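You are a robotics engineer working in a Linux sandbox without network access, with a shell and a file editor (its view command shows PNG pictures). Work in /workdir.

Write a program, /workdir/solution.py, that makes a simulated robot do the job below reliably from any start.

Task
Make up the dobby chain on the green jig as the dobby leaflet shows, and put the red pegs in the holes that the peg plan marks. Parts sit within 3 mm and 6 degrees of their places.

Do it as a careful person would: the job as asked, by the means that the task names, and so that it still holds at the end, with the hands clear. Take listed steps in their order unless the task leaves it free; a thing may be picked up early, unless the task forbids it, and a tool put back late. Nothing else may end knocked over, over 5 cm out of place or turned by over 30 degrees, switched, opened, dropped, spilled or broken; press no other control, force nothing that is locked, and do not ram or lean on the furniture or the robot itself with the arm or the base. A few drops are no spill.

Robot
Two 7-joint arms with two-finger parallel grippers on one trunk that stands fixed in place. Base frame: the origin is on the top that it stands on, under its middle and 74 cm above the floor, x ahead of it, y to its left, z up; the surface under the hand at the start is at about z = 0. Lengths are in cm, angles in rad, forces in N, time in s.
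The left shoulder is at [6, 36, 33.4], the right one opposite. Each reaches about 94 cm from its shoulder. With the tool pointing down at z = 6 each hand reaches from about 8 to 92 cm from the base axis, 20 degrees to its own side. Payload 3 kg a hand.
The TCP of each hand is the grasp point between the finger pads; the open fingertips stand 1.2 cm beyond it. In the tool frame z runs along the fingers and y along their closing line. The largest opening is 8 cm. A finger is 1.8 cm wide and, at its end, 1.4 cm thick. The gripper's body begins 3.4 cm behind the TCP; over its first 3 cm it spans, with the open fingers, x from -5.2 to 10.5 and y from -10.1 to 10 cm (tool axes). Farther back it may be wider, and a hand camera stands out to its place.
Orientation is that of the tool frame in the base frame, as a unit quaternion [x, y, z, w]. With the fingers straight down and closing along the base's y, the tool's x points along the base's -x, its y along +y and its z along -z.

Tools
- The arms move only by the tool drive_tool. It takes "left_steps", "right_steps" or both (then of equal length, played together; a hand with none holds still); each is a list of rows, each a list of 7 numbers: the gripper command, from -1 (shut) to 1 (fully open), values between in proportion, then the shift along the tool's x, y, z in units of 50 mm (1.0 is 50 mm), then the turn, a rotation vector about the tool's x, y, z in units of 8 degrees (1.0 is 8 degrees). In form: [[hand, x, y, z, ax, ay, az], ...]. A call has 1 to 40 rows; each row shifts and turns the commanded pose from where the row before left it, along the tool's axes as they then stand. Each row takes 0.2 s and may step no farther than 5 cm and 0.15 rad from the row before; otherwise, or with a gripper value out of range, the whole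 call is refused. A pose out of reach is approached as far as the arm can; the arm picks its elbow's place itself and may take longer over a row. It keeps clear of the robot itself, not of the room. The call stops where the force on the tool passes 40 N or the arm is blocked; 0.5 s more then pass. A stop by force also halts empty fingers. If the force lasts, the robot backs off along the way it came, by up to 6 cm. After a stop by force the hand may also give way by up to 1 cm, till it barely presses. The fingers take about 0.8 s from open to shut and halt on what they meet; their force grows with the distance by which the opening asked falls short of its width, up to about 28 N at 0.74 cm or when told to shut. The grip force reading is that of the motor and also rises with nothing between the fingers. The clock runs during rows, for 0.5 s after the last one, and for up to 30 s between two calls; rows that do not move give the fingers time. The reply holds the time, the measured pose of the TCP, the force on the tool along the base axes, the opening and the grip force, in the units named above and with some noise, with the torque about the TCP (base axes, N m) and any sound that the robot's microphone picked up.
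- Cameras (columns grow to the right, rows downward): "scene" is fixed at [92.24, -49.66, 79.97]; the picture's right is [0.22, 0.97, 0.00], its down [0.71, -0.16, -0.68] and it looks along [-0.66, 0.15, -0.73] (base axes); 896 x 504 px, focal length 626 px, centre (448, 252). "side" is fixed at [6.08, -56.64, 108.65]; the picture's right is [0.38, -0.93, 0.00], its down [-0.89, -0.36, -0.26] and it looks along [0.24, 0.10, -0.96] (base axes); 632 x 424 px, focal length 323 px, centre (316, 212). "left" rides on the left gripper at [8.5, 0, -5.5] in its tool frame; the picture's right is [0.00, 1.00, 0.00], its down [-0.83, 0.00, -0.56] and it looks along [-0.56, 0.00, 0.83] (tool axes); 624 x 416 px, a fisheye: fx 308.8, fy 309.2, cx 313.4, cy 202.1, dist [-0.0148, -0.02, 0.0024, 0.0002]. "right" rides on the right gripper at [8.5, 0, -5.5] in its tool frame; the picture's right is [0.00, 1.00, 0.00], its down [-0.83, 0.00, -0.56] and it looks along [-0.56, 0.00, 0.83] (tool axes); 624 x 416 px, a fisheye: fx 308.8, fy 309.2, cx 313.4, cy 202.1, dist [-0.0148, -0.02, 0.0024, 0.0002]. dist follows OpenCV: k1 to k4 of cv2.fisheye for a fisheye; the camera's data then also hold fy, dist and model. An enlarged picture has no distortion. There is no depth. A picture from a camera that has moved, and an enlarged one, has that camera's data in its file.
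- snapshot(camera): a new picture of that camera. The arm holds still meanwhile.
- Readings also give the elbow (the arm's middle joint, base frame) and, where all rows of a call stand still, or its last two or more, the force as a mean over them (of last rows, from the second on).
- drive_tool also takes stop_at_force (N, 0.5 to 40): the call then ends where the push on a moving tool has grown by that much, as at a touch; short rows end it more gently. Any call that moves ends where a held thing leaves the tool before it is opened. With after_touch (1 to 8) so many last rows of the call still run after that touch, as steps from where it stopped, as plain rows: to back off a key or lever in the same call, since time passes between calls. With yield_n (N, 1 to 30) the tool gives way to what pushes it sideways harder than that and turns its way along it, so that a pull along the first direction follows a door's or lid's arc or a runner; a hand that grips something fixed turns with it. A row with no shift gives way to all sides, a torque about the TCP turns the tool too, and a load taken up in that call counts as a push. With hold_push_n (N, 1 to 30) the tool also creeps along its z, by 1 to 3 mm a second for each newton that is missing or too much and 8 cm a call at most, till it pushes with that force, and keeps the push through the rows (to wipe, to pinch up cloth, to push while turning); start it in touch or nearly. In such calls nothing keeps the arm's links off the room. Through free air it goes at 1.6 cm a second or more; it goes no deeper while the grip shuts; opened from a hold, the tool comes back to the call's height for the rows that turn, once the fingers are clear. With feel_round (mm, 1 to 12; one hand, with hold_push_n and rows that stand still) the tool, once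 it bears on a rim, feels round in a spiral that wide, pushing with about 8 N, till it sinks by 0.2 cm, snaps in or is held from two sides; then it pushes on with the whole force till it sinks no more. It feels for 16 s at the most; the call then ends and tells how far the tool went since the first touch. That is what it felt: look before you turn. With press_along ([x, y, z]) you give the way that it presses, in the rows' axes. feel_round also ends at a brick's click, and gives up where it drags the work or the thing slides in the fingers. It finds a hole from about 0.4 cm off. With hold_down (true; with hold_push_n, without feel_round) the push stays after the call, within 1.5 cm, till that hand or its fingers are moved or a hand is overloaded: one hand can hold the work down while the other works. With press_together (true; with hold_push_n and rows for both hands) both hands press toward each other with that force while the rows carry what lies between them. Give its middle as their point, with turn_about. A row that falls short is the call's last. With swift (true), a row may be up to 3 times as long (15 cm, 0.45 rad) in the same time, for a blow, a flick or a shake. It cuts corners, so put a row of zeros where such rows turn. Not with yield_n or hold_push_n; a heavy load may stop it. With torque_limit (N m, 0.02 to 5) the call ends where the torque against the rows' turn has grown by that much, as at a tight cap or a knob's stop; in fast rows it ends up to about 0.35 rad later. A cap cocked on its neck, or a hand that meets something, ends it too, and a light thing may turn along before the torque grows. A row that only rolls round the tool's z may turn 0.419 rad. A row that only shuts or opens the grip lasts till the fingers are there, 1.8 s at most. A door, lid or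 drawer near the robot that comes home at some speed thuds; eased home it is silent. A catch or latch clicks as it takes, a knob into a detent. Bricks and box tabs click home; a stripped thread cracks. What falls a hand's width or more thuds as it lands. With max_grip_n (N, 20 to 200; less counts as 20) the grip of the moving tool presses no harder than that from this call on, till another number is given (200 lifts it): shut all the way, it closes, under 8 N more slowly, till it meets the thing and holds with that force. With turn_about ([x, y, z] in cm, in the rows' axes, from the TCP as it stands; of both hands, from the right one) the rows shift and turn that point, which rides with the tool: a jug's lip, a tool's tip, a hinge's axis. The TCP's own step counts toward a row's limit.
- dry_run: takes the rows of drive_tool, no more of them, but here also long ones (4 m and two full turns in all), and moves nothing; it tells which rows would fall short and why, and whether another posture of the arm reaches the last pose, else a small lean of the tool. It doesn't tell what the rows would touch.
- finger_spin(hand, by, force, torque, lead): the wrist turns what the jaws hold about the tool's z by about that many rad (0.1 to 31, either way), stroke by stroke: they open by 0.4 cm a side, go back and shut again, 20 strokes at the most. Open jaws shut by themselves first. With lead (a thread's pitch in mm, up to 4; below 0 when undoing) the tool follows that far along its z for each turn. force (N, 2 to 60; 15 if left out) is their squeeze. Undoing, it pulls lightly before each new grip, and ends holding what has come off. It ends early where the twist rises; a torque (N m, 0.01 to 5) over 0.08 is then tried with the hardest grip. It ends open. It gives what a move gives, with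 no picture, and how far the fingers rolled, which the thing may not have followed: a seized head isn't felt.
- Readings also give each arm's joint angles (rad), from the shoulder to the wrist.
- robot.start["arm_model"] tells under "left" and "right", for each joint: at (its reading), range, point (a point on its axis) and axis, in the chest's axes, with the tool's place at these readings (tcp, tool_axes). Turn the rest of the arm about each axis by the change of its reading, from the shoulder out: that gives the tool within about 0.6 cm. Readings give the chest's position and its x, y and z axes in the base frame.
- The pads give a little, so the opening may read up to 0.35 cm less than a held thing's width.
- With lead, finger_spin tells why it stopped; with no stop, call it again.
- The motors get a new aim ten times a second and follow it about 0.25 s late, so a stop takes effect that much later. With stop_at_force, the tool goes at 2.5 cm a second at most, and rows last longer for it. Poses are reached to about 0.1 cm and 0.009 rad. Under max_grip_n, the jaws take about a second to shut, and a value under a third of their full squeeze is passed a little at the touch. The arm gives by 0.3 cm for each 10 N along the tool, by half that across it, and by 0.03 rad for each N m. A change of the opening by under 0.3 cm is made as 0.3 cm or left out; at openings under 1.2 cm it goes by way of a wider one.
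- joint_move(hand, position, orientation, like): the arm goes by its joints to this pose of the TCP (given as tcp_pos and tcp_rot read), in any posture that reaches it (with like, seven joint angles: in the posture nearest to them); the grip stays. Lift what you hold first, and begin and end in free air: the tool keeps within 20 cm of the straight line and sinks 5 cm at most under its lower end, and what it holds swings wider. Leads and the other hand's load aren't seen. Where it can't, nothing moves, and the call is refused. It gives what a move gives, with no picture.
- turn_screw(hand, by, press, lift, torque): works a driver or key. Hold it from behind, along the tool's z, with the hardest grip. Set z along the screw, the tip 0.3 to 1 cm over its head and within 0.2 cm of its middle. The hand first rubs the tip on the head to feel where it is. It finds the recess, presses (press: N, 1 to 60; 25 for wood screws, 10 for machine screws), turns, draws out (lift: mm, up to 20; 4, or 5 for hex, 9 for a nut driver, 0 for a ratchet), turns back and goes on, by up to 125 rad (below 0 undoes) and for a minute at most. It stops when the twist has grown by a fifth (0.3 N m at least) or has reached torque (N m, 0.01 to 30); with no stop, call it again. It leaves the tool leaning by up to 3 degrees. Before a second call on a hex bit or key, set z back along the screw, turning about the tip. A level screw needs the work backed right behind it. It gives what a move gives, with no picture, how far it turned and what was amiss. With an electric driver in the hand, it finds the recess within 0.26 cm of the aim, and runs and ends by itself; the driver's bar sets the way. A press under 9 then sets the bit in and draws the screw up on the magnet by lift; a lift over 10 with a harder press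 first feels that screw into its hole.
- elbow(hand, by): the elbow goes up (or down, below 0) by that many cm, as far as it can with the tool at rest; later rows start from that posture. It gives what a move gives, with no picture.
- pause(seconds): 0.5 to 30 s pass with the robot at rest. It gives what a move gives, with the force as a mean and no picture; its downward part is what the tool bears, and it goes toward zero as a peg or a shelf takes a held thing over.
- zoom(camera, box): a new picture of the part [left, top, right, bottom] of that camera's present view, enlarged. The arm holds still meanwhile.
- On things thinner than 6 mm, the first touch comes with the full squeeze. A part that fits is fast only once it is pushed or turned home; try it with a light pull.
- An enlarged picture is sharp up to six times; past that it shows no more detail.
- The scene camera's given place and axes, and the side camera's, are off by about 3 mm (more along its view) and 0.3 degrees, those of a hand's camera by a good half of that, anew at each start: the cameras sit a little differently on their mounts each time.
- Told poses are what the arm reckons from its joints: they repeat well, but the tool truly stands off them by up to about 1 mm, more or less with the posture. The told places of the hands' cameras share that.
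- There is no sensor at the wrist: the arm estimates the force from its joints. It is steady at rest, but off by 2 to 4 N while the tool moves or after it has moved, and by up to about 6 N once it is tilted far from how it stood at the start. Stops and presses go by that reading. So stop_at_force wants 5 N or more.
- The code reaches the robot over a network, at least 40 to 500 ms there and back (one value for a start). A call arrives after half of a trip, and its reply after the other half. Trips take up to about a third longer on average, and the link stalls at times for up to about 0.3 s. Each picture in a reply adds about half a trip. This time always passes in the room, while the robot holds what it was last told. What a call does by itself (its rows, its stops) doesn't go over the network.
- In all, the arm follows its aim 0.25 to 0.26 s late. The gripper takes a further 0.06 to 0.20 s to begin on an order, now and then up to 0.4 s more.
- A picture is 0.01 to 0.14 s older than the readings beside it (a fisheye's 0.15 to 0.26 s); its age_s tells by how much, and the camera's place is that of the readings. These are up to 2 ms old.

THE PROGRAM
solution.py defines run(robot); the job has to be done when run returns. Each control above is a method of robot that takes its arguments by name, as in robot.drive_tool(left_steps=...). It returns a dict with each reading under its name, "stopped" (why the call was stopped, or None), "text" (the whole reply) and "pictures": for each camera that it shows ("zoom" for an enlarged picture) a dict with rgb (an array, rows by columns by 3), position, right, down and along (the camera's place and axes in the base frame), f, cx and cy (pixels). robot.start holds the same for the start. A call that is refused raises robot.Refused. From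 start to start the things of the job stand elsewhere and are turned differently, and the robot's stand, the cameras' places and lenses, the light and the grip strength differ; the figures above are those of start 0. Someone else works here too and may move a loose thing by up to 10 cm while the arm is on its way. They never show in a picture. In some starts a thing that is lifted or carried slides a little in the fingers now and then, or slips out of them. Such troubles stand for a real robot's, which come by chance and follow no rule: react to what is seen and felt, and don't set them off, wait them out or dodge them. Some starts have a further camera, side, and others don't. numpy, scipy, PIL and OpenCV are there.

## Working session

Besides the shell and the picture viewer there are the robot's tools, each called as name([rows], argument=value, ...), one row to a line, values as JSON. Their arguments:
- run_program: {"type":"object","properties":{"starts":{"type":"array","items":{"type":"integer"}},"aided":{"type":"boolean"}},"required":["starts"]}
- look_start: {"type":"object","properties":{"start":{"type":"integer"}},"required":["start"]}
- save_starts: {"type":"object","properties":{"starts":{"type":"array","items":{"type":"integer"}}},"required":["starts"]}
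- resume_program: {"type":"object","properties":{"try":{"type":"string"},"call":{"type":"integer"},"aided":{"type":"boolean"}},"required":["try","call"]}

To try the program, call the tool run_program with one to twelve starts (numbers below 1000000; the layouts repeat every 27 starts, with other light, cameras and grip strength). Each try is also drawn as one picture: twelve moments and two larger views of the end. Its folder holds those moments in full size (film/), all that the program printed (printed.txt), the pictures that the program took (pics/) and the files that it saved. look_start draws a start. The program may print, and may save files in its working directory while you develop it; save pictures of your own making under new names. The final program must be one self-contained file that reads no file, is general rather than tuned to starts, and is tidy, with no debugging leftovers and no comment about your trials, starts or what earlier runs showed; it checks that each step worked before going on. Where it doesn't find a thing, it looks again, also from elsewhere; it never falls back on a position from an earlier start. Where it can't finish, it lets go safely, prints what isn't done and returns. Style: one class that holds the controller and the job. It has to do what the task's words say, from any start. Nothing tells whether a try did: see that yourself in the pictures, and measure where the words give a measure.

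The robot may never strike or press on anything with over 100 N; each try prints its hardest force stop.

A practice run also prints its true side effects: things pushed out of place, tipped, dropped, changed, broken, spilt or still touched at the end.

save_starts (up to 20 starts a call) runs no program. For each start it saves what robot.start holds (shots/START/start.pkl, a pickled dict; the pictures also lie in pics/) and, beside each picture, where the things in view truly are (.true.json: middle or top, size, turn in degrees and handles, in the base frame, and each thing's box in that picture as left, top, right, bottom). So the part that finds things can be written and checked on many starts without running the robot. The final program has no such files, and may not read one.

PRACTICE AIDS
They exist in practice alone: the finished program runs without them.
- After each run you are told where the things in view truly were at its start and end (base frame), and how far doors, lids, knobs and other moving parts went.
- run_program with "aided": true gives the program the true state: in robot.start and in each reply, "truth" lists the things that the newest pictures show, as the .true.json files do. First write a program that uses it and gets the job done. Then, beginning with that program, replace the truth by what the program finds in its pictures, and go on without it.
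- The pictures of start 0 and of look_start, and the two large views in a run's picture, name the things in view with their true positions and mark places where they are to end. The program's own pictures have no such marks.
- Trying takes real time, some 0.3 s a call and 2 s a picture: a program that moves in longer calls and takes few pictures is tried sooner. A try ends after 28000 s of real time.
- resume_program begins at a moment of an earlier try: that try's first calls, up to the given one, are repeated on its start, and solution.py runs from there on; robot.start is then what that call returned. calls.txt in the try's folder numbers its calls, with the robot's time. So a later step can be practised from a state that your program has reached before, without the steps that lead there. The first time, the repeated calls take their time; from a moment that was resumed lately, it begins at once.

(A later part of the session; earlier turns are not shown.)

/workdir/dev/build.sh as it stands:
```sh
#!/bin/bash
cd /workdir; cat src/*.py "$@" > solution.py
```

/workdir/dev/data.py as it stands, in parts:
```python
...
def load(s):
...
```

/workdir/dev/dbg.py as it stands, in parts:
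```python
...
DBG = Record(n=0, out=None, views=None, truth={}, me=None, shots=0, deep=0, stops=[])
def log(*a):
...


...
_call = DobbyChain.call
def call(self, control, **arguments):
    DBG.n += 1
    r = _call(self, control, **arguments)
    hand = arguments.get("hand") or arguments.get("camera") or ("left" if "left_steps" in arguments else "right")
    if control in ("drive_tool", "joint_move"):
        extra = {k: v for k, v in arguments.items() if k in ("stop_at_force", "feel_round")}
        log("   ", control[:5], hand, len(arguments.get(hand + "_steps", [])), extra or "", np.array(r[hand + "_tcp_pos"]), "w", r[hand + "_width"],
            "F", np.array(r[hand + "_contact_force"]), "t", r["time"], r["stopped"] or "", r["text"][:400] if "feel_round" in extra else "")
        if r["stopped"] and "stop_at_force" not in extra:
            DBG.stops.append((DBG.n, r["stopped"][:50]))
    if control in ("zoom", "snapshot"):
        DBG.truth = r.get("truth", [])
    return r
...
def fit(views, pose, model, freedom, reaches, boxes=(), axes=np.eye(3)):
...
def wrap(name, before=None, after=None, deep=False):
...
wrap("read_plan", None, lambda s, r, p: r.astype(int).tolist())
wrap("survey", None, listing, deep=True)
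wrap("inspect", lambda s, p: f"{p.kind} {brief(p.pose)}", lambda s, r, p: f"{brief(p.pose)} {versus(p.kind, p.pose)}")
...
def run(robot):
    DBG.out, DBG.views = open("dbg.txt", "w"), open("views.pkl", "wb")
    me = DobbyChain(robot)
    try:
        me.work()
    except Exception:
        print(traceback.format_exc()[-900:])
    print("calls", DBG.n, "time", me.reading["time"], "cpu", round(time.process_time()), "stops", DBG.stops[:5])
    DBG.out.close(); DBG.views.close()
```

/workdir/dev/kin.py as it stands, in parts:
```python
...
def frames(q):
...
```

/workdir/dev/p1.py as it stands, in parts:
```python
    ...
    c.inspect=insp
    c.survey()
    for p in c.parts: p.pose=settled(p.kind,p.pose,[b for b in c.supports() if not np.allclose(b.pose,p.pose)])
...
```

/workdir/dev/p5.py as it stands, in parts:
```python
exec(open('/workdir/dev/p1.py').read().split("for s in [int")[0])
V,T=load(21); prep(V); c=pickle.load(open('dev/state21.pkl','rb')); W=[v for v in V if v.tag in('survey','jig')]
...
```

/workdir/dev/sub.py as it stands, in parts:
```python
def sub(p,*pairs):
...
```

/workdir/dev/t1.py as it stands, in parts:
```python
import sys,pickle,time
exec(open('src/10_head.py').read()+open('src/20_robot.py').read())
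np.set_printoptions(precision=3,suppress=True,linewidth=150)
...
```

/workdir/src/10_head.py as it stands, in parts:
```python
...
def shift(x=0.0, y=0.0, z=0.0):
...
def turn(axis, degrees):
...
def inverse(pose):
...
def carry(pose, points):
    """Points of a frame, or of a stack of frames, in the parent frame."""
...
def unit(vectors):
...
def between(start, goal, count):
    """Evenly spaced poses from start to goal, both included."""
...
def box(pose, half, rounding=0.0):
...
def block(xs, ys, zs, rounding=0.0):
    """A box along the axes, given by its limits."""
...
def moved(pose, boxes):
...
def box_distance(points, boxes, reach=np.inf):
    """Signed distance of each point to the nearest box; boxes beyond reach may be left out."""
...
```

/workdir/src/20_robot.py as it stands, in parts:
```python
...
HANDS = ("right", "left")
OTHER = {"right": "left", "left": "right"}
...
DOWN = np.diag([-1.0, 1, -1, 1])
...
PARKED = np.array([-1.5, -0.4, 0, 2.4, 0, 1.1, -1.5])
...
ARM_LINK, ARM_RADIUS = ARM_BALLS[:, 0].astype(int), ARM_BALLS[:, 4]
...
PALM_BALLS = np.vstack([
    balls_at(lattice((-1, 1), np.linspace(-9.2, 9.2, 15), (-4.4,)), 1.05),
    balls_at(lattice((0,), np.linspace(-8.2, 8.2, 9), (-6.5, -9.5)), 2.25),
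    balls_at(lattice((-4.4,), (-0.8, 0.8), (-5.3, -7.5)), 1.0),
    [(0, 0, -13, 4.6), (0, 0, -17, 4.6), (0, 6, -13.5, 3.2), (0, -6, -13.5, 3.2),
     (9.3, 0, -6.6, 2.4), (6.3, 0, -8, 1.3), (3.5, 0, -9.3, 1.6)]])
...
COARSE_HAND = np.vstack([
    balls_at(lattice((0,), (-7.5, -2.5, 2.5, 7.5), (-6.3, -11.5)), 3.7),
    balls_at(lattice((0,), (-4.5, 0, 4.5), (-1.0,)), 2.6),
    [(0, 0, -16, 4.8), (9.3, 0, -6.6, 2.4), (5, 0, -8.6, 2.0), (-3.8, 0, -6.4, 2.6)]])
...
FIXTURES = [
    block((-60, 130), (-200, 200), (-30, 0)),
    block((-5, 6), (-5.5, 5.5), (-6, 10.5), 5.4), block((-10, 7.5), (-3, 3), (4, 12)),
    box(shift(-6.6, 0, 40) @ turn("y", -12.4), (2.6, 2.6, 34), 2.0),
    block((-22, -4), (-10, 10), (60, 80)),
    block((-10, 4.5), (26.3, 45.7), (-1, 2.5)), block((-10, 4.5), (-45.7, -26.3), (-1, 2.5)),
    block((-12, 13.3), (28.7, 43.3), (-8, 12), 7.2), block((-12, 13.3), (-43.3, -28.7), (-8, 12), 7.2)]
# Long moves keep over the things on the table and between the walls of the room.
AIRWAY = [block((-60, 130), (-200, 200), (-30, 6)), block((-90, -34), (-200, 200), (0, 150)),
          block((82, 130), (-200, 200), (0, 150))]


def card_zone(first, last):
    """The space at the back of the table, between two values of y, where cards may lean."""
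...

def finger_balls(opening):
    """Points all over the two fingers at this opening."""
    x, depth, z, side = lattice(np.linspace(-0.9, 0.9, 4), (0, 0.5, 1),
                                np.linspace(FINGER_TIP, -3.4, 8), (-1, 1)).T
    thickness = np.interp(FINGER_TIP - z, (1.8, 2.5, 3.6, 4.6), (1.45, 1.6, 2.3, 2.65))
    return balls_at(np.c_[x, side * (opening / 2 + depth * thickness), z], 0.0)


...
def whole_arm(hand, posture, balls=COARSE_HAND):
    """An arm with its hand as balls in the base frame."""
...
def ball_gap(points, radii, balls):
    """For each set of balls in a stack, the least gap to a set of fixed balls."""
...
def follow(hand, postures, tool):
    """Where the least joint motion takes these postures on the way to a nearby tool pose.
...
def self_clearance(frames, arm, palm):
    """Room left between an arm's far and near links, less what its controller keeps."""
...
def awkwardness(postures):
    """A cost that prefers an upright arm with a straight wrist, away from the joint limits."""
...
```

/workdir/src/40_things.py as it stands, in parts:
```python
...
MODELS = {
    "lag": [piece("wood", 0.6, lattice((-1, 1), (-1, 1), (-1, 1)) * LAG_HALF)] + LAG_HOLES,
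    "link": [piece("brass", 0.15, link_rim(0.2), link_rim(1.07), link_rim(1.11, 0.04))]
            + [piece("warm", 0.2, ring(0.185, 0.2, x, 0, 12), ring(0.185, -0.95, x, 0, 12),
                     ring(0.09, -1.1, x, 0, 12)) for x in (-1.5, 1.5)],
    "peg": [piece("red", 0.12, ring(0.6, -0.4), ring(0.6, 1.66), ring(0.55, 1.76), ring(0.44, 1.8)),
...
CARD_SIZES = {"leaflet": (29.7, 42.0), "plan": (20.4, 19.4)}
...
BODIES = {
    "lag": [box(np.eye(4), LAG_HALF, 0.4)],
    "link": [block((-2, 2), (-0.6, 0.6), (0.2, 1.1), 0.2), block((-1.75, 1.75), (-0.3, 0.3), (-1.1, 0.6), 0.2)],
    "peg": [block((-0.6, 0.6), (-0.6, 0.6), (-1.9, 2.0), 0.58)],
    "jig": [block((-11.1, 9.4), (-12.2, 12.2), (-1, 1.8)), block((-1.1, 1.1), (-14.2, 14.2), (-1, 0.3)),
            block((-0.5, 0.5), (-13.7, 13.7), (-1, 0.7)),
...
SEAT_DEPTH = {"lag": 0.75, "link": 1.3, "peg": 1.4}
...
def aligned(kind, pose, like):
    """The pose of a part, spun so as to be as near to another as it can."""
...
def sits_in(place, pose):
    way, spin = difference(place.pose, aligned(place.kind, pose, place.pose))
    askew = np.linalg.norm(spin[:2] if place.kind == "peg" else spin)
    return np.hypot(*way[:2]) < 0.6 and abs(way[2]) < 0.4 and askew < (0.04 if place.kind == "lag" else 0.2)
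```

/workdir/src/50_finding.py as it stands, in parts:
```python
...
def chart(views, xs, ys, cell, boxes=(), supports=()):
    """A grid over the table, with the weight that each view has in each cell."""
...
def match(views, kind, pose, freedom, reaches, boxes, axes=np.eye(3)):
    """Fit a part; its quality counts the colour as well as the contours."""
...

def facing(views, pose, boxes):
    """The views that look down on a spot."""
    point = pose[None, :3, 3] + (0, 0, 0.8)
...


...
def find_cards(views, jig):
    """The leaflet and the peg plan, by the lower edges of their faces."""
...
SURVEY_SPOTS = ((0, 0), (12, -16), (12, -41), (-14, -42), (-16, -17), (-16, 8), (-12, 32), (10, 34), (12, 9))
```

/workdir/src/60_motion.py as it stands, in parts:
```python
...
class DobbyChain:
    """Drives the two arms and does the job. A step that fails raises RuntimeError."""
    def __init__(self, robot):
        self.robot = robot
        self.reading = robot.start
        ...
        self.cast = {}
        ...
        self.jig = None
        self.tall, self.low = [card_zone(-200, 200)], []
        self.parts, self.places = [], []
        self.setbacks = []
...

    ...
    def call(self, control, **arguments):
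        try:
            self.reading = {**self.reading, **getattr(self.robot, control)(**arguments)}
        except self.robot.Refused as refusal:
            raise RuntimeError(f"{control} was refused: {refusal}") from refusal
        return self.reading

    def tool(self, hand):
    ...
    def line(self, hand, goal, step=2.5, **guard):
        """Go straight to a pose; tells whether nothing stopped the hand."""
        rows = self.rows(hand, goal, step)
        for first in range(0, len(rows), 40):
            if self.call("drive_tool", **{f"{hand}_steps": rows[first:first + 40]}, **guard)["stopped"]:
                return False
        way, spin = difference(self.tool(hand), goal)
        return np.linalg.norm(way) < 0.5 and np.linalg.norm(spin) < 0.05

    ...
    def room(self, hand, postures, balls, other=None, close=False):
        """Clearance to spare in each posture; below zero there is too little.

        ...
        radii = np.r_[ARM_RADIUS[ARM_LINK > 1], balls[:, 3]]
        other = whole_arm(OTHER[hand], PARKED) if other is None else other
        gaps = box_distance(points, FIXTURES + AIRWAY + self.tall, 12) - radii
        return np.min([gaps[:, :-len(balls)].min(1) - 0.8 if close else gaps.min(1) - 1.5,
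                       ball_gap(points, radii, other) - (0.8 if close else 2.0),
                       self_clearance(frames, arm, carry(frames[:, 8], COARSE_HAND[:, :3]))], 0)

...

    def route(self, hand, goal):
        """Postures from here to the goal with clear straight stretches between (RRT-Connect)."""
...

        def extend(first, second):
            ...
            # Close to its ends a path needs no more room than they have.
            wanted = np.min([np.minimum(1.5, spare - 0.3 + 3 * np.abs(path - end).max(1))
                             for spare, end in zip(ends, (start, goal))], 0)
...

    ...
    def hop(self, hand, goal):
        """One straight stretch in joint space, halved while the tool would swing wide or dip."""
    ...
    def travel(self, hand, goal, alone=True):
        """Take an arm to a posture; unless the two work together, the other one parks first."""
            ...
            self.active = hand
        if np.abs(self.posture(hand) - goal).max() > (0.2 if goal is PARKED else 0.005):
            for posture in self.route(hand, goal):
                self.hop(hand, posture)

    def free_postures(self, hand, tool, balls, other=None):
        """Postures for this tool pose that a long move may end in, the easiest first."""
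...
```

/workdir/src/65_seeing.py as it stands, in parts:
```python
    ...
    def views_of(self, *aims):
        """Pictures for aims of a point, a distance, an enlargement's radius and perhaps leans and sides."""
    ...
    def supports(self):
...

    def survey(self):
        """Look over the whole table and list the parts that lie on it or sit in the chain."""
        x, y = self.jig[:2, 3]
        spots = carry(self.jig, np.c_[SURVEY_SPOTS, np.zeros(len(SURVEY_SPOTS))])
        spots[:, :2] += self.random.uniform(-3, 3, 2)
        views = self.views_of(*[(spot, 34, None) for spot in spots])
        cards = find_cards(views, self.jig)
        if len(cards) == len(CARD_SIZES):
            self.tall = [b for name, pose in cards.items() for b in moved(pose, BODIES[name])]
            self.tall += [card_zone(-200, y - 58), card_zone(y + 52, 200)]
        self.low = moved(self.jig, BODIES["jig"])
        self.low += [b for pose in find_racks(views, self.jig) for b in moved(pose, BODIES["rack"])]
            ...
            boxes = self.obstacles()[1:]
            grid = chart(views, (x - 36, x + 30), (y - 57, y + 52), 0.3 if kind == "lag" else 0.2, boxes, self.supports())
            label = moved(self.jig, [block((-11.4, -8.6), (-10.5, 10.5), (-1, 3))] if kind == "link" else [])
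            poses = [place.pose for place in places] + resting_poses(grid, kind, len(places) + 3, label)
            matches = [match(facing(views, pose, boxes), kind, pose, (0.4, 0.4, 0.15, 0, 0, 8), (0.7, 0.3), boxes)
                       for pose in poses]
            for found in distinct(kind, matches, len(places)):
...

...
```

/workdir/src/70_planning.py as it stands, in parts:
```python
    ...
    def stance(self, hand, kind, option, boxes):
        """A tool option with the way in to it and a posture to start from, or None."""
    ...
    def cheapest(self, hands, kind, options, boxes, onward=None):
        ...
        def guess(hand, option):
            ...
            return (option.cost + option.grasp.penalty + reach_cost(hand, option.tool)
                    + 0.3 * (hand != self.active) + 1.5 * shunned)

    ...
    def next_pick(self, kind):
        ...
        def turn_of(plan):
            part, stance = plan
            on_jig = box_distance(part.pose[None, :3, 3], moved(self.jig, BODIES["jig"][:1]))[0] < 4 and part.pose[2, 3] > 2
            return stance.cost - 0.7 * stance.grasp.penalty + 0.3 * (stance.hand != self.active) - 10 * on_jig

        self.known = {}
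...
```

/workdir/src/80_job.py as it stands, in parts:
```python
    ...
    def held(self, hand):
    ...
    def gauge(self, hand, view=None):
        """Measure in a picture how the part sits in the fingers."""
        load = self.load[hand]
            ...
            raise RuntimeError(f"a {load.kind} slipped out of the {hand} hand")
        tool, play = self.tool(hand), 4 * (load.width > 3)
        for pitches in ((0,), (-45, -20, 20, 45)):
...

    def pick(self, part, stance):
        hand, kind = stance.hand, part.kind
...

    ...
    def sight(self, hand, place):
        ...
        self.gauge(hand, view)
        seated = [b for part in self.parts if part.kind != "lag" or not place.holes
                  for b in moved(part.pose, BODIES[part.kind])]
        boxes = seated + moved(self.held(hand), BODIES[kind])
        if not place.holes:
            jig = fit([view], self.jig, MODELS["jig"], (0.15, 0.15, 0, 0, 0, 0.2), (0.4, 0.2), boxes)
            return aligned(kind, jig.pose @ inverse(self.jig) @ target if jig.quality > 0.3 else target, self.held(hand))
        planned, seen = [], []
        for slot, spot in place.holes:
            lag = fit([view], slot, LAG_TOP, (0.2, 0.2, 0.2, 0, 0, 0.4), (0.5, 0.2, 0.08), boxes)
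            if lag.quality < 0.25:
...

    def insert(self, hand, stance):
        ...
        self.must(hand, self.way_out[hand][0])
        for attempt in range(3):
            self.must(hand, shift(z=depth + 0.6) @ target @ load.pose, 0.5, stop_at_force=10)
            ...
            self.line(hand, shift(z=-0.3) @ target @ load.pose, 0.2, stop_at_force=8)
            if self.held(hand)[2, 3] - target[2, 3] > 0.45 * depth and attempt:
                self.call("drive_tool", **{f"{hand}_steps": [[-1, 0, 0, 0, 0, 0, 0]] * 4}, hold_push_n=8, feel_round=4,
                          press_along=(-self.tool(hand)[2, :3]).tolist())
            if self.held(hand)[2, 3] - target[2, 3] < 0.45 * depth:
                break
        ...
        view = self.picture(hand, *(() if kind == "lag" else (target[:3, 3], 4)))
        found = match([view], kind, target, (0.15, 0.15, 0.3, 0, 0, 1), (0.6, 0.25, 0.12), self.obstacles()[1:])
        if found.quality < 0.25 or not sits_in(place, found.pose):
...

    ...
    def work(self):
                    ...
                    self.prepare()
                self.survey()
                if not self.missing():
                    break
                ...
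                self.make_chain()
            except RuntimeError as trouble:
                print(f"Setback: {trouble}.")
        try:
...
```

View /workdir/dev/v.png

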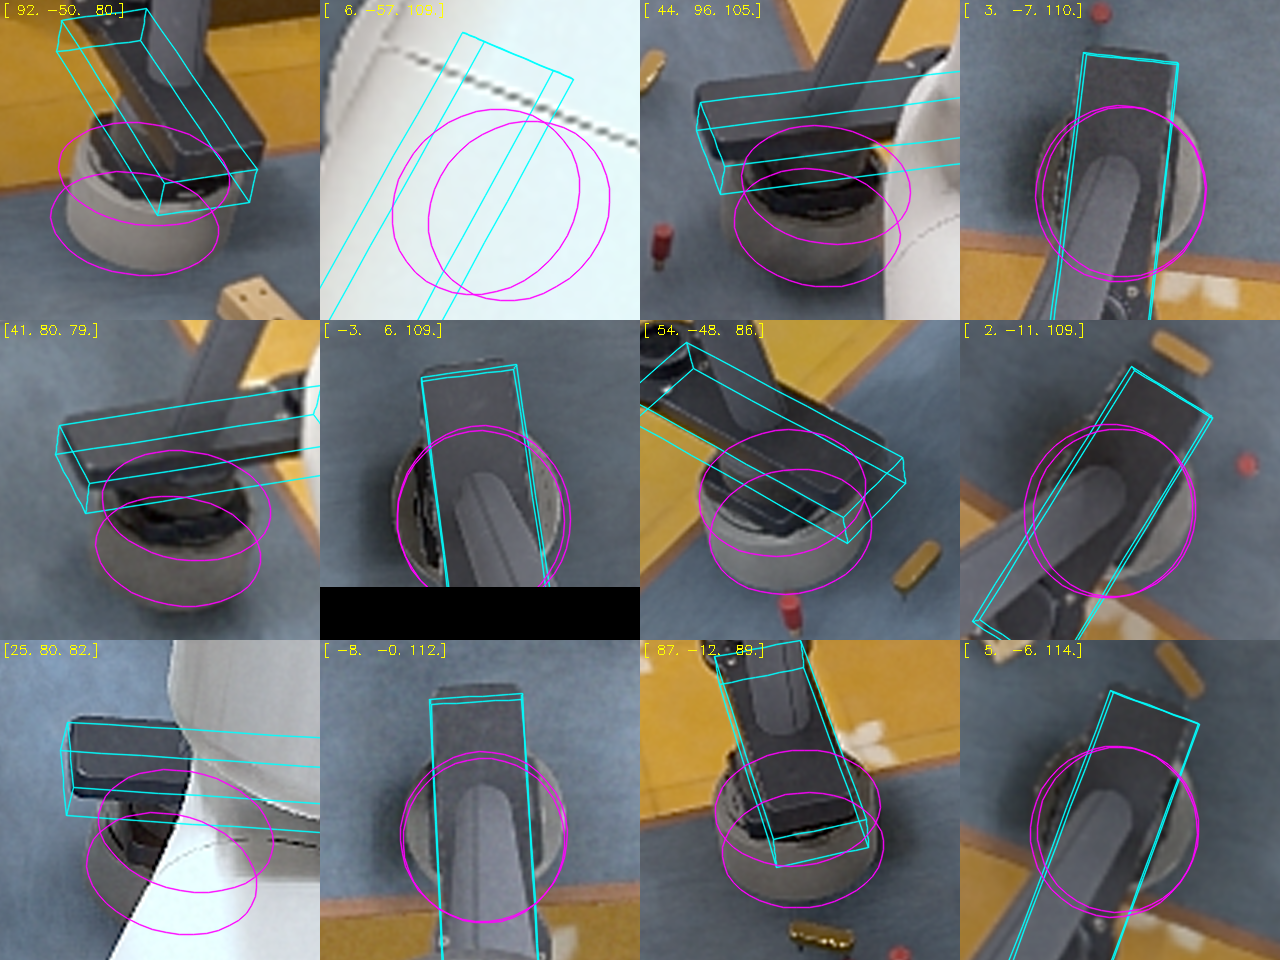

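```bash
cd /workdir && python3 - <<'EOF'
exec(open('dev/sub.py').read())
sub('20_robot.py','''    block((-5, 6), (-5.5, 5.5), (-6, 10.5), 5.4), block((-10, 7.5), (-3, 3), (4, 12)),
''','''    *(box(turn("z", yaw), (5.2, 2.2, 5.5)) for yaw in range(0, 180, 45)),
    block((-3, 3), (-3, 3), (0, 9)), block((-10, 7.5), (-3, 3), (8.8, 12)),
''','''# Long moves keep over the things on the table and between the walls of the room.
AIRWAY = [block((-60, 130), (-200, 200), (-30, 6)), block((-90, -34), (-200, 200), (0, 150)),
          block((82, 130), (-200, 200), (0, 150))]
''','''# Long moves keep over the things on the table and away from the furniture round it.
AIRWAY = [block((-60, 130), (-200, 200), (-30, 6)), block((-90, -26), (-200, 200), (0, 150)),
          block((73, 130), (-200, 200), (0, 150))]
''','''def finger_balls(opening):''','''def neighbours(y):
    """The space that other work may take up on both sides of a jig at this y."""
    return [card_zone(-200, y - 58), card_zone(y + 52, 200),
            block((-12, 75), (-200, y - 66), (0, 18)), block((-12, 75), (y + 62, 200), (0, 18))]


def finger_balls(opening):''')
sub('60_motion.py','''        self.tall, self.low = [card_zone(-200, 200)], []
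''','''        self.tall, self.low = [card_zone(-200, 200), block((-12, 75), (-200, 200), (0, 15))], []
''','''        try:
            self.reading = {**self.reading, **getattr(self.robot, control)(**arguments)}
        except self.robot.Refused as refusal:
            raise RuntimeError(f"{control} was refused: {refusal}") from refusal
        return''','''        self.reading = {**self.reading, **getattr(self.robot, control)(**arguments)}
        return''',
'''tells whether nothing stopped the hand."""''','''tells whether the hand got there."""''',
'''["stopped"]:
                return False
''','''["stopped"]:
                break
''','np.linalg.norm(way) < 0.5 and np.linalg.norm(spin) < 0.05','np.linalg.norm(way) < 0.45 and np.linalg.norm(spin) < 0.05',
'''        other = whole_arm(OTHER[hand], PARKED) if other is None else other
''','''        margin = 0.8 if close and other is not None else 2.3
        other = whole_arm(OTHER[hand], PARKED) if other is None else other
        palm = carry(frames[:, 8], COARSE_HAND[:, :3])
''','''                       ball_gap(points, radii, other) - (0.8 if close else 2.0),
                       self_clearance(frames, arm, carry(frames[:, 8], COARSE_HAND[:, :3]))], 0)''',
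'''                       ball_gap(points, radii, other) - margin,
                       ball_gap(palm, COARSE_HAND[:, 3], other[:(ARM_LINK < 2).sum()]) - 4.3,
                       self_clearance(frames, arm, palm)], 0)''',
'def route(self, hand, goal):','def route(self, hand, goal, margin):',
'np.minimum(1.5, spare - 0.3 + 3 * np.abs(path - end).max(1))','np.minimum(margin, spare - 0.3 + 2 * margin * np.abs(path - end).max(1))',
'''        if np.abs(self.posture(hand) - goal).max() > (0.2 if goal is PARKED else 0.005):
            for posture in self.route(hand, goal):
                self.hop(hand, posture)
''','''        if np.abs(self.posture(hand) - goal).max() < (0.2 if goal is PARKED else 0.005):
            return
        for margin in (1.5, 2.5, 3.5, 4.5):
            try:
                for posture in self.route(hand, goal, margin):
                    self.hop(hand, posture)
                return
            except self.robot.Refused:
                continue
        raise RuntimeError(f"the {hand} arm refused every way")
''')
sub('65_seeing.py','''    def survey(self):
        """Look over the whole table and list the parts that lie on it or sit in the chain."""
        x, y = self.jig[:2, 3]
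        spots = carry(self.jig, np.c_[SURVEY_SPOTS, np.zeros(len(SURVEY_SPOTS))])
        spots[:, :2] += self.random.uniform(-3, 3, 2)
        views = self.views_of(*[(spot, 34, None) for spot in spots])
        cards = find_cards(views, self.jig)
        if len(cards) == len(CARD_SIZES):
            self.tall = [b for name, pose in cards.items() for b in moved(pose, BODIES[name])]
            self.tall += [card_zone(-200, y - 58), card_zone(y + 52, 200)]
''','''    def blind_spot_views(self, views, xs, ys):
        """Further pictures, of what these views leave unseen within some limits."""
        grid = chart(views, xs, ys, 1.0, FIXTURES[1:] + self.tall)
        blind = (sum(grid.weights) < 0.5) & (box_distance(grid.points + (0, 0, 2), FIXTURES[1:] + self.tall) > 1)
        more = []
        for _ in range(10):
            if not blind.any():
                break
            spot = grid.points.reshape(-1, 3)[np.argmax(blind * ndimage.uniform_filter(1.0 * blind, 7))]
            blind &= np.linalg.norm(grid.points - spot, axis=-1) > 5
            for view in self.views_of((spot + (0, 0, 1), 32, None, (0, 15, 30, 42))):
                blind &= chart([view], xs, ys, 1.0, FIXTURES[1:] + self.tall).weights[0] < 0.3
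                more.append(view)
        return more

    def survey(self, margin):
        """Look over the table, so much beyond the usual, and list the parts on it and in the chain."""
        x, y = self.jig[:2, 3]
        spots = carry(self.jig, np.c_[SURVEY_SPOTS, np.zeros(len(SURVEY_SPOTS))])
        spots[:, :2] += self.random.uniform(-3, 3, 2)
        views = self.views_of(*[(spot, 34, None) for spot in spots])
        cards = find_cards(views, self.jig)
        if len(cards) == len(CARD_SIZES):
            self.tall = [b for name, pose in cards.items() for b in moved(pose, BODIES[name])] + neighbours(y)
        xs, ys = (x - 31 - margin, x + 19 + margin), (y - 53 - margin, y + 46 + margin)
        views += self.blind_spot_views(views, xs, ys)
''','''            grid = chart(views, (x - 36, x + 30), (y - 57, y + 52), 0.3 if kind == "lag" else 0.2, boxes, self.supports())
''','''            grid = chart(views, np.add(xs, (-5, 10)), np.add(ys, (-4, 6)), 0.3 if kind == "lag" else 0.2, boxes,
                         self.supports())
''','''            matches = [match(facing(views, pose, boxes), kind, pose, (0.4, 0.4, 0.15, 0, 0, 8), (0.7, 0.3), boxes)
''','''            reaches = (1.5, 0.7, 0.3) if kind == "lag" else (0.7, 0.3)
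            matches = [match(facing(views, pose, boxes), kind, pose, (0.5, 0.5, 0.15, 0, 0, 8), reaches, boxes)
''')
sub('70_planning.py','+ 1.5 * shunned)','+ 3 * shunned)',
'''            on_jig = box_distance(part.pose[None, :3, 3], moved(self.jig, BODIES["jig"][:1]))[0] < 4 and part.pose[2, 3] > 2
            return stance.cost - 0.7 * stance.grasp.penalty + 0.3 * (stance.hand != self.active) - 10 * on_jig
''','''            spot = part.pose[None, :3, 3]
            on_jig = spot[0, 2] > 2 and box_distance(spot, moved(self.jig, BODIES["jig"][:1]))[0] < 4
            failures = sum(np.linalg.norm(tool[:2, 3] - spot[0, :2]) < 2.5 for _, tool in self.setbacks)
            return (stance.cost - 0.7 * stance.grasp.penalty + 0.3 * (stance.hand != self.active)
                    - 10 * on_jig + 3 * failures)
''')
sub('40_things.py','abs(way[2]) < 0.4 and','abs(way[2]) < 0.4 * SEAT_DEPTH[place.kind] and')
s=open('src/80_job.py').read()
a=s.index('        tool, play = self.tool(hand), 4 * (load.width > 3)'); b=s.index('    def pick(self')
s=s[:a]+'''        found = held_part(view, self.tool(hand), load)
        if found is not None:
            load.pose = inverse(found) @ self.tool(hand)

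'''+s[b:]
open('src/80_job.py','w').write(s)
sub('80_job.py','"""Measure in a picture how the part sits in the fingers."""','"""Check that the part is still held, and measure in a picture how it sits in the fingers."""',
'''        seated = [b for part in self.parts if part.kind != "lag" or not place.holes
                  for b in moved(part.pose, BODIES[part.kind])]
        boxes = seated + moved(self.held(hand), BODIES[kind])
        if not place.holes:
            jig = fit([view], self.jig, MODELS["jig"], (0.15, 0.15, 0, 0, 0, 0.2), (0.4, 0.2), boxes)
            return aligned(kind, jig.pose @ inverse(self.jig) @ target if jig.quality > 0.3 else target, self.held(hand))
''','''        if not place.holes:
            return aligned(kind, target, self.held(hand))
        boxes = [b for part in self.parts if part.kind != "lag" for b in moved(part.pose, BODIES[part.kind])]
        boxes += moved(self.held(hand), BODIES[kind])
''','(0.2, 0.2, 0.2, 0, 0, 0.4), (0.5','(0.2, 0.2, 0.1, 0, 0, 0.4), (0.5',
'for attempt in range(3):','for _ in range(3):','> 0.45 * depth and attempt:','> 0.4 * depth:','< 0.45 * depth:','< 0.4 * depth:',
'(0.15, 0.15, 0.3, 0, 0, 1)','(0.15, 0.15, 0.15, 0, 0, 1)',
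'''                self.survey()
''','''                self.survey(8 if self.places and len(self.parts) < len(self.places) else 0)
''','''            except RuntimeError as trouble:
                print(f"Setback''','''            except (RuntimeError, self.robot.Refused) as trouble:
                print(f"Setback''','''        except RuntimeError as trouble:
            print(f"The arms''','''        except (RuntimeError, self.robot.Refused) as trouble:
            print(f"The arms''')
sub('50_finding.py','''def facing(views''','''def held_part(view, tool, load):
    """The pose of a part in the fingers, or None where the picture doesn't make it out.

    The pose that is believed stands unless one in which the part has slid fits clearly better.
    """
    play, axes = 4 * (load.width > 3), tool[:3, :3]
    firm = match([view], load.kind, tool @ inverse(load.pose), (0.15, 0.1, 0.15, play, 3, play),
                 (0.3, 0.12, 0.06), (), axes)
    firm.quality *= 1.2
    matches = [firm]
    for pitch in (0,) if firm.quality > 0.4 else (0, -45, -20, 20, 45):
        pose = tool @ shift(z=0.7) @ turn("y", pitch) @ shift(z=-0.7) @ inverse(load.pose)
        matches.append(match([view], load.kind, pose, (0.5, 0.15, 0.5, play, 8, play),
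                             (0.8, 0.3, 0.12, 0.06), (), axes))
    best = max(matches, key=lambda found: found.quality)
    return best.pose if best.quality > 0.3 else None


def facing(views''')
s=open('dev/dbg.py').read()
s=s.replace('''    r = _call(self, control, **arguments)
''','''    try:
        r = _call(self, control, **arguments)
    except self.robot.Refused as e:
        log("!! refused", control, e, np.array(arguments.get("like", [])), self.posture(arguments.get("hand", "right"))); raise
''').replace(''', r["text"][:400] if "feel_round" in extra else "")''',''')
        if "short" in r["text"]:
            log("!! short", r["text"][r["text"].index("short") - 40:][:200])''').replace('''and "stop_at_force" not in extra:''','''and not extra:''')
s=s.replace('''wrap("survey"''','''wrap("blind_spot_views", None, lambda s, r, *a: len(r))
wrap("survey"''')
s=s.replace('''"stops", DBG.stops[:5])''','''"stops", DBG.stops[:3], "feels", open("dbg.txt").read().count("feel_round"))''')
open('dev/dbg.py','w').write(s)
s=open('dev/p1.py').read().replace("c.survey()","c.blind_spot_views=lambda *a:[]; c.survey(0)"); open('dev/p1.py','w').write(s)
EOF
export OMP_NUM_THREADS=1; (python3 dev/p1.py 1 9 0 4 6 11 & python3 dev/p1.py 21 22 13 15 16 17; wait) 2>&1 | tail -14; (python3 dev/p2.py 1 9 0 4 6 11 > /tmp/a.txt & python3 dev/p2.py 21 22 13 15 16 17 > /tmp/b.txt; wait); cat /tmp/a.txt /tmp/b.txt | grep -E "^[0-9]|FAIL|rest|total" | cut -c1-200
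```

```text
21 [4, 6, 10] 4 8 17 19.9
22 [4, 6, 10] 2 8 17 19.8
13 [4, 6, 10] 2 8 17 19.5
15 [4, 6, 10] 5 8 17 20.4
16 [4, 6, 10] 0 8 17 18.0
17 [4, 6, 10] 2 8 17 18.4
{'lag': 44, 'link': 92, 'peg': 27}
1 [4, 6, 10] 4 8 17 22.5
9 [4, 6, 10] 2 8 17 19.9
0 [4, 6, 10] 1 8 17 20.6
4 [4, 6, 10] 3 8 17 22.3
6 [4, 6, 10] 3 8 17 18.7
11 [4, 6, 10] 3 8 17 17.9
{'lag': 44, 'link': 92, 'peg': 27}
1:
  link [31.59 -7.42  0.59] up0.0 r0.85/90>rest[33.6  26.29  0.59] tilt15 gap0.45/0.60 price9.7 strain0.5 t3
  total 39
9:
  link [ 23.88 -58.7    0.59] up0.0 r4.0/90>rest[33.53 -1.68  0.59] tilt0 gap0.18/0.86 price10.4 strain2.0 t2
  FAIL no way was found to take hold of a link [(array([ 33.54, -49.39,   1.1 ]), array([ 0.,  0., -1.]))] t1
  total 33
0:
  FAIL no way was found to take hold of a peg [(array([ 18.56, -32.53,   0.6 ]), array([-1.,  0.,  0.]))] t3 
  total 35
4:
  link [ 37.09 -49.04   1.1 ] up-1.0 r4.0/180>rest[33.51 -1.04  1.1 ] tilt0 gap0.68/0.85 price4.8 strain1.2 t2
  FAIL no way was found to take hold of a peg [(array([ 18.5 , -30.71,   1.8 ]), array([0., 0., 1.]))] t6 
  total 61
6:
  link [39.35 -7.82  0.59] up0.0 r0.85/90>rest[24.89 26.86  0.59] tilt7 gap0.15/0.86 price11.6 strain0.1 t3
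  total 34
11:
  link [ 45.07 -52.71   0.59] up0.0 r4.0/90>rest[32.9  -7.07  0.59] tilt0 gap0.86/0.86 price3.9 strain0.0 t2
  FAIL no way was found to take hold of a peg [(array([ 18.79, -32.  ,   0.6 ]), array([-1.,  0.,  0.]))] t2 
  total 38
21:
  total 25
22:
  FAIL no way was found to take hold of a peg [(array([ 19.33, -31.46,   1.8 ]), array([0., 0., 1.]))] t11 
  total 79
13:
  link [ 36.08 -22.23   1.34] up0.0 l4.0/70>rest[40.81 26.92  0.59] tilt24 gap0.47/0.86 price14.4 strain0.3 t2
  total 37
15:
  link [ 35.32 -33.     0.59] up0.0 l0.85/90>rest[41.49 27.56  0.59] tilt0 gap0.83/0.86 price8.8 strain0.1 t3
  total 30
16:
  FAIL no way was found to take hold of a peg [(array([ 19.2 , -41.03,   1.8 ]), array([0., 0., 1.]))] t5 
  total 46
17:
  total 25
```

```bash
cd /workdir && cat src/*.py > /tmp/chk.py && python3 -m py_compile /tmp/chk.py && echo compiled; grep -n "next_pick done" runs/015_start22/dbg.txt | grep -E "\[ ?19\.[0-9]+ +-31" | cut -c1-220; export OMP_NUM_THREADS=1; python3 dev/p3.py 22 19.3 -31.5; python3 dev/p3.py 0 18.5 -32.5; python3 dev/p3.py 16 19.2 -41
```

```text
compiled
719:[526] next_pick done 3.1s [ 19.32 -31.45   1.92] z[0. 0. 1.] yaw0.0 left w1.2 pitch20 gap1.00 tool [ 19.34 -31.35   3.65] z[-0.09 -0.33 -0.94] yaw75.0
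780:[592] next_pick done 3.0s [ 19.4  -31.56   1.88] z[0. 0. 1.] yaw0.0 left w1.2 pitch20 gap1.00 tool [ 19.48 -31.49   3.61] z[-0.24 -0.24 -0.94] yaw45.0
[[1.0, 0.0, 0.0, 19.33], [0.0, 1.0, 0.0, -31.46], [0.0, 0.0, 1.0, 1.8]]
463 options
right ik 385 room 23 0.6308820603698502 stance 8 [('1.2/40', 1, 0, 1), ('1.2/42', 1, 0, 1), ('1.2/54', 1, 0, 1)]
left ik 427 room 8 0.32929711595814215 stance 8 [('1.2/20', 1, 0, 1), ('1.2/36', 1, 0, 1), ('1.2/40', 1, 0, 1), ('1.2/42', 1, 0, 1)]
[[-0.0, 0.06, -1.0, 18.56], [-0.0, -1.0, -0.06, -32.53], [-1.0, 0.0, 0.0, 0.6]]
19 options
right ik 19 room 0 -2.1642411956646326 stance 0 []
left ik 19 room 0 -2.462025843643745 stance 0 []
[[1.0, 0.0, 0.0, 19.2], [0.0, 1.0, 0.0, -41.03], [0.0, 0.0, 1.0, 1.8]]
406 options
right ik 321 room 14 0.8215618438566183 stance 7 [('1.2/40', 1, 0, 1), ('1.2/42', 1, 0, 1)]
left ik 189 room 0 -0.8896827962585285 stance 0 []
```

```bash
cd /workdir && grep -n -A18 "def self_clearance" src/20_robot.py; grep -n -A22 "def room" src/60_motion.py; ls dev/k*.py dev/sph*.py; head -c 1500 dev/k3.py
```

```text
195:def self_clearance(frames, arm, palm):
196-    """Room left between an arm's far and near links, less what its controller keeps."""
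197-    def gap(points, radii, links):
198-        chosen = np.isin(ARM_LINK, links)
199-        distance = np.linalg.norm(points[:, :, None] - arm[:, None, chosen], axis=-1)
200-        return (distance - radii[:, None] - ARM_RADIUS[chosen]).min((1, 2))
201-
202-    wrist = ARM_LINK >= 5
203-    low_palm = COARSE_HAND[:, 2] > -10
204-    return np.min([gap(arm[:, wrist], ARM_RADIUS[wrist], (0, 1, 2)) - 2.0,
205-                   gap(palm, COARSE_HAND[:, 3], (0, 1, 2)) - 4.0,
206-                   gap(palm[:, low_palm], COARSE_HAND[low_palm, 3], (3, 4, 5))], 0)
207-
208-
209-def awkwardness(postures):
210-    """A cost that prefers an upright arm with a straight wrist, away from the joint limits."""
211-    q = np.atleast_2d(postures)
212-    return (0.5 * q[:, 2] ** 2 + 0.3 * q[:, 4] ** 2 + 0.1 * q[:, 0] ** 2 + 0.05 * (q[:, 6] + 0.8) ** 2
213-            + 12 * np.maximum(0, 0.3 - limit_margin(q)) + 3 * np.maximum(0, 0.8 - q[:, 3]))
64:    def room(self, hand, postures, balls, other=None, close=False):
65-        """Clearance to spare in each posture; below zero there is too little.
66-
67-        balls stand for the hand with its load and other for the other arm, parked if left out.
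68-        Close to the work less room will do, and the hand is checked apart.
69-        """
70-        frames = link_frames(hand, postures)
71-        arm = arm_points(frames)
72-        points = np.concatenate([arm[:, ARM_LINK > 1], carry(frames[:, 8], balls[:, :3])], 1)
73-        radii = np.r_[ARM_RADIUS[ARM_LINK > 1], balls[:, 3]]
74-        margin = 0.8 if close and other is not None else 2.3
75-        other = whole_arm(OTHER[hand], PARKED) if other is None else other
76-        palm = carry(frames[:, 8], COARSE_HAND[:, :3])
77-        gaps = box_distance(points, FIXTURES + AIRWAY + self.tall, 12) - radii
78-        return np.min([gaps[:, :-len(balls)].min(1) - 0.8 if close else gaps.min(1) - 1.5,
79-                       ball_gap(points, radii, other) - margin,
80-                       ball_gap(palm, COARSE_HAND[:, 3], other[:(ARM_LINK < 2).sum()]) - 4.3,
81-                       self_clearance(frames, arm, palm)], 0)
82-
83-    def bulk(self, hand):
84-        load = self.load[hand]
85-        return COARSE_HAND if load is None else laden(load.kind, load)
86-
dev/k1.py
dev/k2.py
dev/k3.py
dev/kin.py
dev/sph.py
dev/sph2.py
import sys; sys.path.insert(0,'dev')
from kin import *
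from base import down
for tilt in (0,10,20,30):
  print('tilt (pointing inward)',tilt)
  print('z\\r  '+' '.join(f'{r:9d}' for r in range(12,36,2)))
  for z in (35,30,25,20,16,12,8,4,1.5):
    row=[]
    for r in range(12,36,2):
        bn=bf=-1
        for yaw in (0,90,180,-90):
            R=Rot.from_euler('y',tilt,degrees=True).as_matrix()@down(yaw)
            q=ik('right',np.array([6+r,-36,z],float),R,200)
            q=q[q[:,3]>1.5]
            m=np.minimum(q-RNG[:,0],RNG[:,1]-q).min(1)
            n=np.abs(q[:,4])<1.2
            if n.any(): bn=max(bn,m[n].max())
            if (~n).any(): bf=max(bf,m[~n].max())
        row.append((f'{bn:.2f}' if bn>0 else '  - ')+'/'+(f'{bf:.2f}' if bf>0 else ' -  '))
    print(f'{z:4} ',' '.join(row))
```

```bash
cd /workdir && cat > dev/exp_dry.py <<'EOF'


import re, pickle, time
def run(robot):
    s=DobbyChain(robot); out=[]; rng=np.random.default_rng(int(abs(robot.start['left_tcp_pos'][0])*100))
    T=s.tool('left')
    if T[0,3]>30: s.line('left',shift(-4,0,42-T[2,3])@T,4)
    s.tall=[card_zone(-200,200)]
    for h in HANDS:
        n=0
        while n<110:
            b=rng.uniform(-110,75) if h=='right' and rng.random()<.35 else rng.uniform(-30,60)
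            tilt=rng.uniform(0,58); lean=b+rng.uniform(-60,60)
            R=turn('z',lean)@turn('y',tilt)@turn('z',rng.uniform(0,360))@DOWN
            u=turn('z',b)[:3,0]; z=rng.uniform(1.3,8)
            if (carry(shift(0,0,z)@R,PALM_BALLS[:,:3])[:,2]-PALM_BALLS[:,3]).min()<0: continue
            P=shift(*(np.array([6,-36,15])+27*u))@R; A=shift(*(np.array([6,-36,z])+25*u))@R; G=shift(*(np.array([6,-36,z])+7*u))@R
            q=s.free_postures(h,P,COARSE_HAND)
            if not len(q): continue
            q=q[0 if rng.random()<.6 else rng.integers(len(q))]
            if awkwardness(q)[0]>4.5: continue
            try: s.travel(h,q)
            except RuntimeError as e: print(e); continue
            poses=np.concatenate([between(s.tool(h),A,5),between(A,G,37)[1:]])
            steps=inverse(poses[:-1])@poses[1:]
            rows=np.c_[np.full(40,-0.4),steps[:,:3,3]/5,Rotation.from_matrix(steps[:,:3,:3]).as_rotvec(degrees=True)/8].tolist()
            t=robot.dry_run(**{h+'_steps':rows})['text']; n+=1
            out.append(dict(h=h,poses=poses,q=s.posture(h),other=s.posture(OTHER[h]),text=t))
    pickle.dump(out,open('dry.pkl','wb')); print(len(out))
EOF
dev/build.sh dev/exp_dry.py; python3 -c "import solution"
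```

```text
(no output)
```

run_program(starts=[21,22,0], aided=true)

```text
start 21: the program ran to its end; ended at 1272 s after 687 calls; force stops 10, the hardest at 56 N; side effects: none; picture: runs/017_start21/film.png
truly, at the start (base frame, cm): dobby lag middle [17.2, 22.4, 0.9], turned 1.0 degrees; dobby lag middle [40.0, 30.7, 0.9], turned 1.0 degrees; dobby lag middle [33.7, 37.3, 0.9], turned 6.0 degrees; dobby lag middle [30.3, 43.8, 0.9], turned 6.0 degrees; brass link middle [44.0, -35.4, 1.1], turned 9.0 degrees; brass link middle [28.6, -38.0, 1.1], turned -149.0 degrees; brass link middle [9.2, -7.9, 1.1], turned -56.0 degrees; brass link middle [28.4, -8.9, 1.1], turned 73.0 degrees; brass link middle [44.4, -7.1, 1.1], turned -66.0 degrees; brass link middle [40.8, -26.9, 2.0], turned -87.0 degrees; dobby peg middle [6.0, -3.9, 1.8], turned 9.0 degrees; dobby peg middle [21.2, 15.5, 1.8], turned -41.0 degrees; dobby peg middle [49.6, 14.6, 1.8], turned 88.0 degrees; dobby peg middle [20.8, -32.0, 1.8], turned -118.0 degrees; dobby peg middle [24.0, -6.3, 1.8], turned -68.0 degrees; dobby peg middle [31.5, -33.1, 1.8], turned -1.0 degrees
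truly, at the end (base frame, cm): dobby lag middle [17.2, 22.4, 0.9], turned 1.0 degrees; dobby lag middle [40.0, 30.7, 0.9], turned 1.0 degrees; dobby lag middle [33.7, 37.3, 0.9], turned 6.0 degrees; dobby lag middle [30.3, 43.8, 0.9], turned 6.0 degrees; brass link middle [44.0, -35.4, 1.1], turned 9.0 degrees; brass link middle [28.6, -38.0, 1.1], turned -149.0 degrees; brass link middle [9.2, -7.9, 1.1], turned -56.0 degrees; brass link middle [28.4, -8.9, 1.1], turned 73.0 degrees; brass link middle [44.4, -7.1, 1.1], turned -66.0 degrees; brass link middle [40.8, -26.9, 2.0], turned -87.0 degrees; dobby peg middle [6.0, -3.9, 1.8], turned 9.0 degrees; dobby peg middle [21.2, 15.5, 1.8], turned -41.0 degrees; dobby peg middle [49.6, 14.6, 1.8], turned 88.0 degrees; dobby peg middle [20.8, -32.0, 1.8], turned -118.0 degrees; dobby peg middle [24.0, -6.3, 1.8], turned -68.0 degrees; dobby peg middle [31.5, -33.1, 1.8], turned -1.0 degrees
the right arm did not get where it was sent
the right arm did not get where it was sent
the right arm did not get where it was sent
the right arm did not get where it was sent
the right arm did not get where it was sent
the right arm did not get where it was sent
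the right arm did not get where it was sent
the right arm did not get where it was sent
the right arm did not get where it was sent
the right arm did not get where it was sent
no clear way for the right arm
the left arm did not get where it was sent
220

start 22: the program ran to its end; ended at 1282 s after 641 calls; force stops 1, the hardest at 40 N; side effects: none; picture: runs/017_start22/film.png
truly, at the start (base frame, cm): dobby lag middle [14.2, 17.9, 0.9], turned 49.0 degrees; dobby lag middle [40.2, 29.4, 0.9], turned 10.0 degrees; dobby lag middle [27.4, 37.6, 0.9], turned 0.0 degrees; dobby lag middle [35.5, 44.3, 0.9], turned -2.0 degrees; brass link middle [9.7, -0.7, 1.1], turned -33.0 degrees; brass link middle [11.8, -10.8, 1.1], turned -31.0 degrees; brass link middle [45.1, -32.5, 1.1], turned 11.0 degrees; brass link middle [28.9, -37.9, 1.1], turned -129.0 degrees; brass link middle [16.8, -7.2, 1.1], turned -10.0 degrees; brass link middle [46.2, -22.5, 1.1], turned 138.0 degrees; dobby peg middle [27.9, -8.3, 1.8], turned -116.0 degrees; dobby peg middle [14.0, 3.1, 1.8], turned -176.0 degrees; dobby peg middle [14.2, -0.1, 1.8], turned 31.0 degrees; dobby peg middle [47.4, -0.2, 1.8], turned 135.0 degrees; dobby peg middle [50.3, -3.6, 1.8], turned 16.0 degrees; dobby peg middle [19.4, -31.5, 1.8], turned 131.0 degrees
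truly, at the end (base frame, cm): dobby lag middle [14.2, 17.9, 0.9], turned 49.0 degrees; dobby lag middle [40.2, 29.4, 0.9], turned 10.0 degrees; dobby lag middle [27.4, 37.6, 0.9], turned 0.0 degrees; dobby lag middle [35.5, 44.3, 0.9], turned -2.0 degrees; brass link middle [9.7, -0.7, 1.1], turned -33.0 degrees; brass link middle [11.8, -10.8, 1.1], turned -31.0 degrees; brass link middle [45.1, -32.5, 1.1], turned 11.0 degrees; brass link middle [28.9, -37.9, 1.1], turned -129.0 degrees; brass link middle [16.8, -7.2, 1.1], turned -10.0 degrees; brass link middle [46.2, -22.5, 1.1], turned 138.0 degrees; dobby peg middle [27.9, -8.3, 1.8], turned -116.0 degrees; dobby peg middle [14.0, 3.1, 1.8], turned -176.0 degrees; dobby peg middle [14.2, -0.1, 1.8], turned 31.0 degrees; dobby peg middle [47.4, -0.2, 1.8], turned 135.0 degrees; dobby peg middle [50.3, -3.6, 1.8], turned 16.0 degrees; dobby peg middle [19.4, -31.5, 1.8], turned 131.0 degrees
no clear way for the right arm
the right arm did not get where it was sent
the right arm did not get where it was sent
the left arm did not get where it was sent
the left arm refused every way
the left arm did not get where it was sent
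the left arm did not get where it was sent
220

start 0: the program ran to its end; ended at 1305 s after 655 calls; force stops 0; side effects: none; picture: runs/017_start0/film.png
truly, at the start (base frame, cm): dobby lag middle [30.5, -15.0, 0.9], turned 3.0 degrees; dobby lag middle [29.1, -8.2, 0.9], turned 3.0 degrees; dobby lag middle [37.7, -3.0, 0.9], turned 0.0 degrees; dobby lag middle [19.4, 4.1, 0.9], turned 10.0 degrees; brass link middle [19.9, -67.0, 1.1], turned -160.0 degrees; brass link middle [20.1, -42.8, 1.1], turned -33.0 degrees; brass link middle [46.6, -66.7, 1.1], turned 80.0 degrees; brass link middle [17.7, -51.8, 1.1], turned 53.0 degrees; brass link middle [14.9, -64.7, 1.1], turned -19.0 degrees; brass link middle [28.3, -77.2, 1.1], turned 118.0 degrees; dobby peg middle [26.5, -48.4, 1.8], turned -122.0 degrees; dobby peg middle [18.4, -32.4, 0.6], turned 94.0 degrees; dobby peg middle [43.8, -45.4, 1.8], turned 15.0 degrees; dobby peg middle [48.0, -42.0, 1.8], turned 132.0 degrees; dobby peg middle [48.1, -76.0, 1.8], turned -118.0 degrees; dobby peg middle [26.9, -82.0, 1.8], turned 27.0 degrees
truly, at the end (base frame, cm): dobby lag middle [30.5, -15.0, 0.9], turned 3.0 degrees; dobby lag middle [29.1, -8.2, 0.9], turned 3.0 degrees; dobby lag middle [37.7, -3.0, 0.9], turned 0.0 degrees; dobby lag middle [19.4, 4.1, 0.9], turned 10.0 degrees; brass link middle [19.9, -67.0, 1.1], turned -160.0 degrees; brass link middle [20.1, -42.8, 1.1], turned -33.0 degrees; brass link middle [46.6, -66.7, 1.1], turned 80.0 degrees; brass link middle [17.7, -51.8, 1.1], turned 53.0 degrees; brass link middle [14.9, -64.7, 1.1], turned -19.0 degrees; brass link middle [28.3, -77.2, 1.1], turned 118.0 degrees; dobby peg middle [26.5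, -48.4, 1.8], turned -122.0 degrees; dobby peg middle [18.4, -32.4, 0.6], turned 94.0 degrees; dobby peg middle [43.8, -45.4, 1.8], turned 15.0 degrees; dobby peg middle [48.0, -42.0, 1.8], turned 132.0 degrees; dobby peg middle [48.1, -76.0, 1.8], turned -118.0 degrees; dobby peg middle [26.9, -82.0, 1.8], turned 27.0 degrees
no clear way for the right arm
no clear way for the right arm
no clear way for the right arm
no clear way for the right arm
no clear way for the right arm
the left arm did not get where it was sent
the left arm did not get where it was sent
the left arm did not get where it was sent
the left arm did not get where it was sent
220
```

```bash
cd /workdir; grep -v -E "^[0-9]+ [0-9.]+ s (joint_move|dry_run|drive_tool)$" runs/017_start21/calls.txt | head; cat > dev/q7.py <<'EOF'
exec(open('/workdir/dev/d3.py').read())
import re
D=[]
for r in ('21','22','0'):
    for o in pickle.load(open(f'runs/017_start{r}/dry.pkl','rb')):
        m=re.search(r'\(row (\d+): ([^;]*); short by ([\d.]+)',o['text']); h=o['h']; P=o['poses']
        if not m: D.append(Record(h=h,why='ok',q=None)); continue
        k=int(m.group(1)); p=P[k].copy(); p[:3,3]-=unit(P[k][:3,3]-P[k-1][:3,3])*float(m.group(3))
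        q=o['q']
        for t in [*P[1:k:3],p]:
            if not np.isnan(q[0]): q=follow(h,q,t)[0]
        D.append(Record(h=h,why=m.group(2),k=k,short=float(m.group(3)),p=p,q=q,other=o['other'],text=o['text']))
pickle.dump(D,open('dev/dry.pkl','wb'))
from collections import Counter
print(Counter((d.h,d.why,d.q is not None and bool(np.isfinite(d.q[0]))) for d in D))
EOF
OMP_NUM_THREADS=1 python3 dev/q7.py
```

```text
Counter({('left', "the arm would meet the robot's body", True): 302, ('right', "the arm would meet the robot's body", False): 122, ('right', 'joint 4 at its end (1 is at the shoulder)', False): 89, ('right', "the arm would meet the robot's body", True): 83, ('left', 'the arm would meet the other arm', True): 25, ('right', 'joint 4, 7 at its end (1 is at the shoulder)', False): 21, ('right', 'joint 2, 4 at its end (1 is at the shoulder)', False): 6, ('right', 'joint 1, 4 at its end (1 is at the shoulder)', False): 5, ('right', 'joint 4 at its end (1 is at the shoulder)', True): 2, ('right', 'joint 4, 7 at its end (1 is at the shoulder)', True): 2, ('left', 'the arm would meet the other arm', False): 2, ('left', "the arm would meet the robot's body", False): 1})
```

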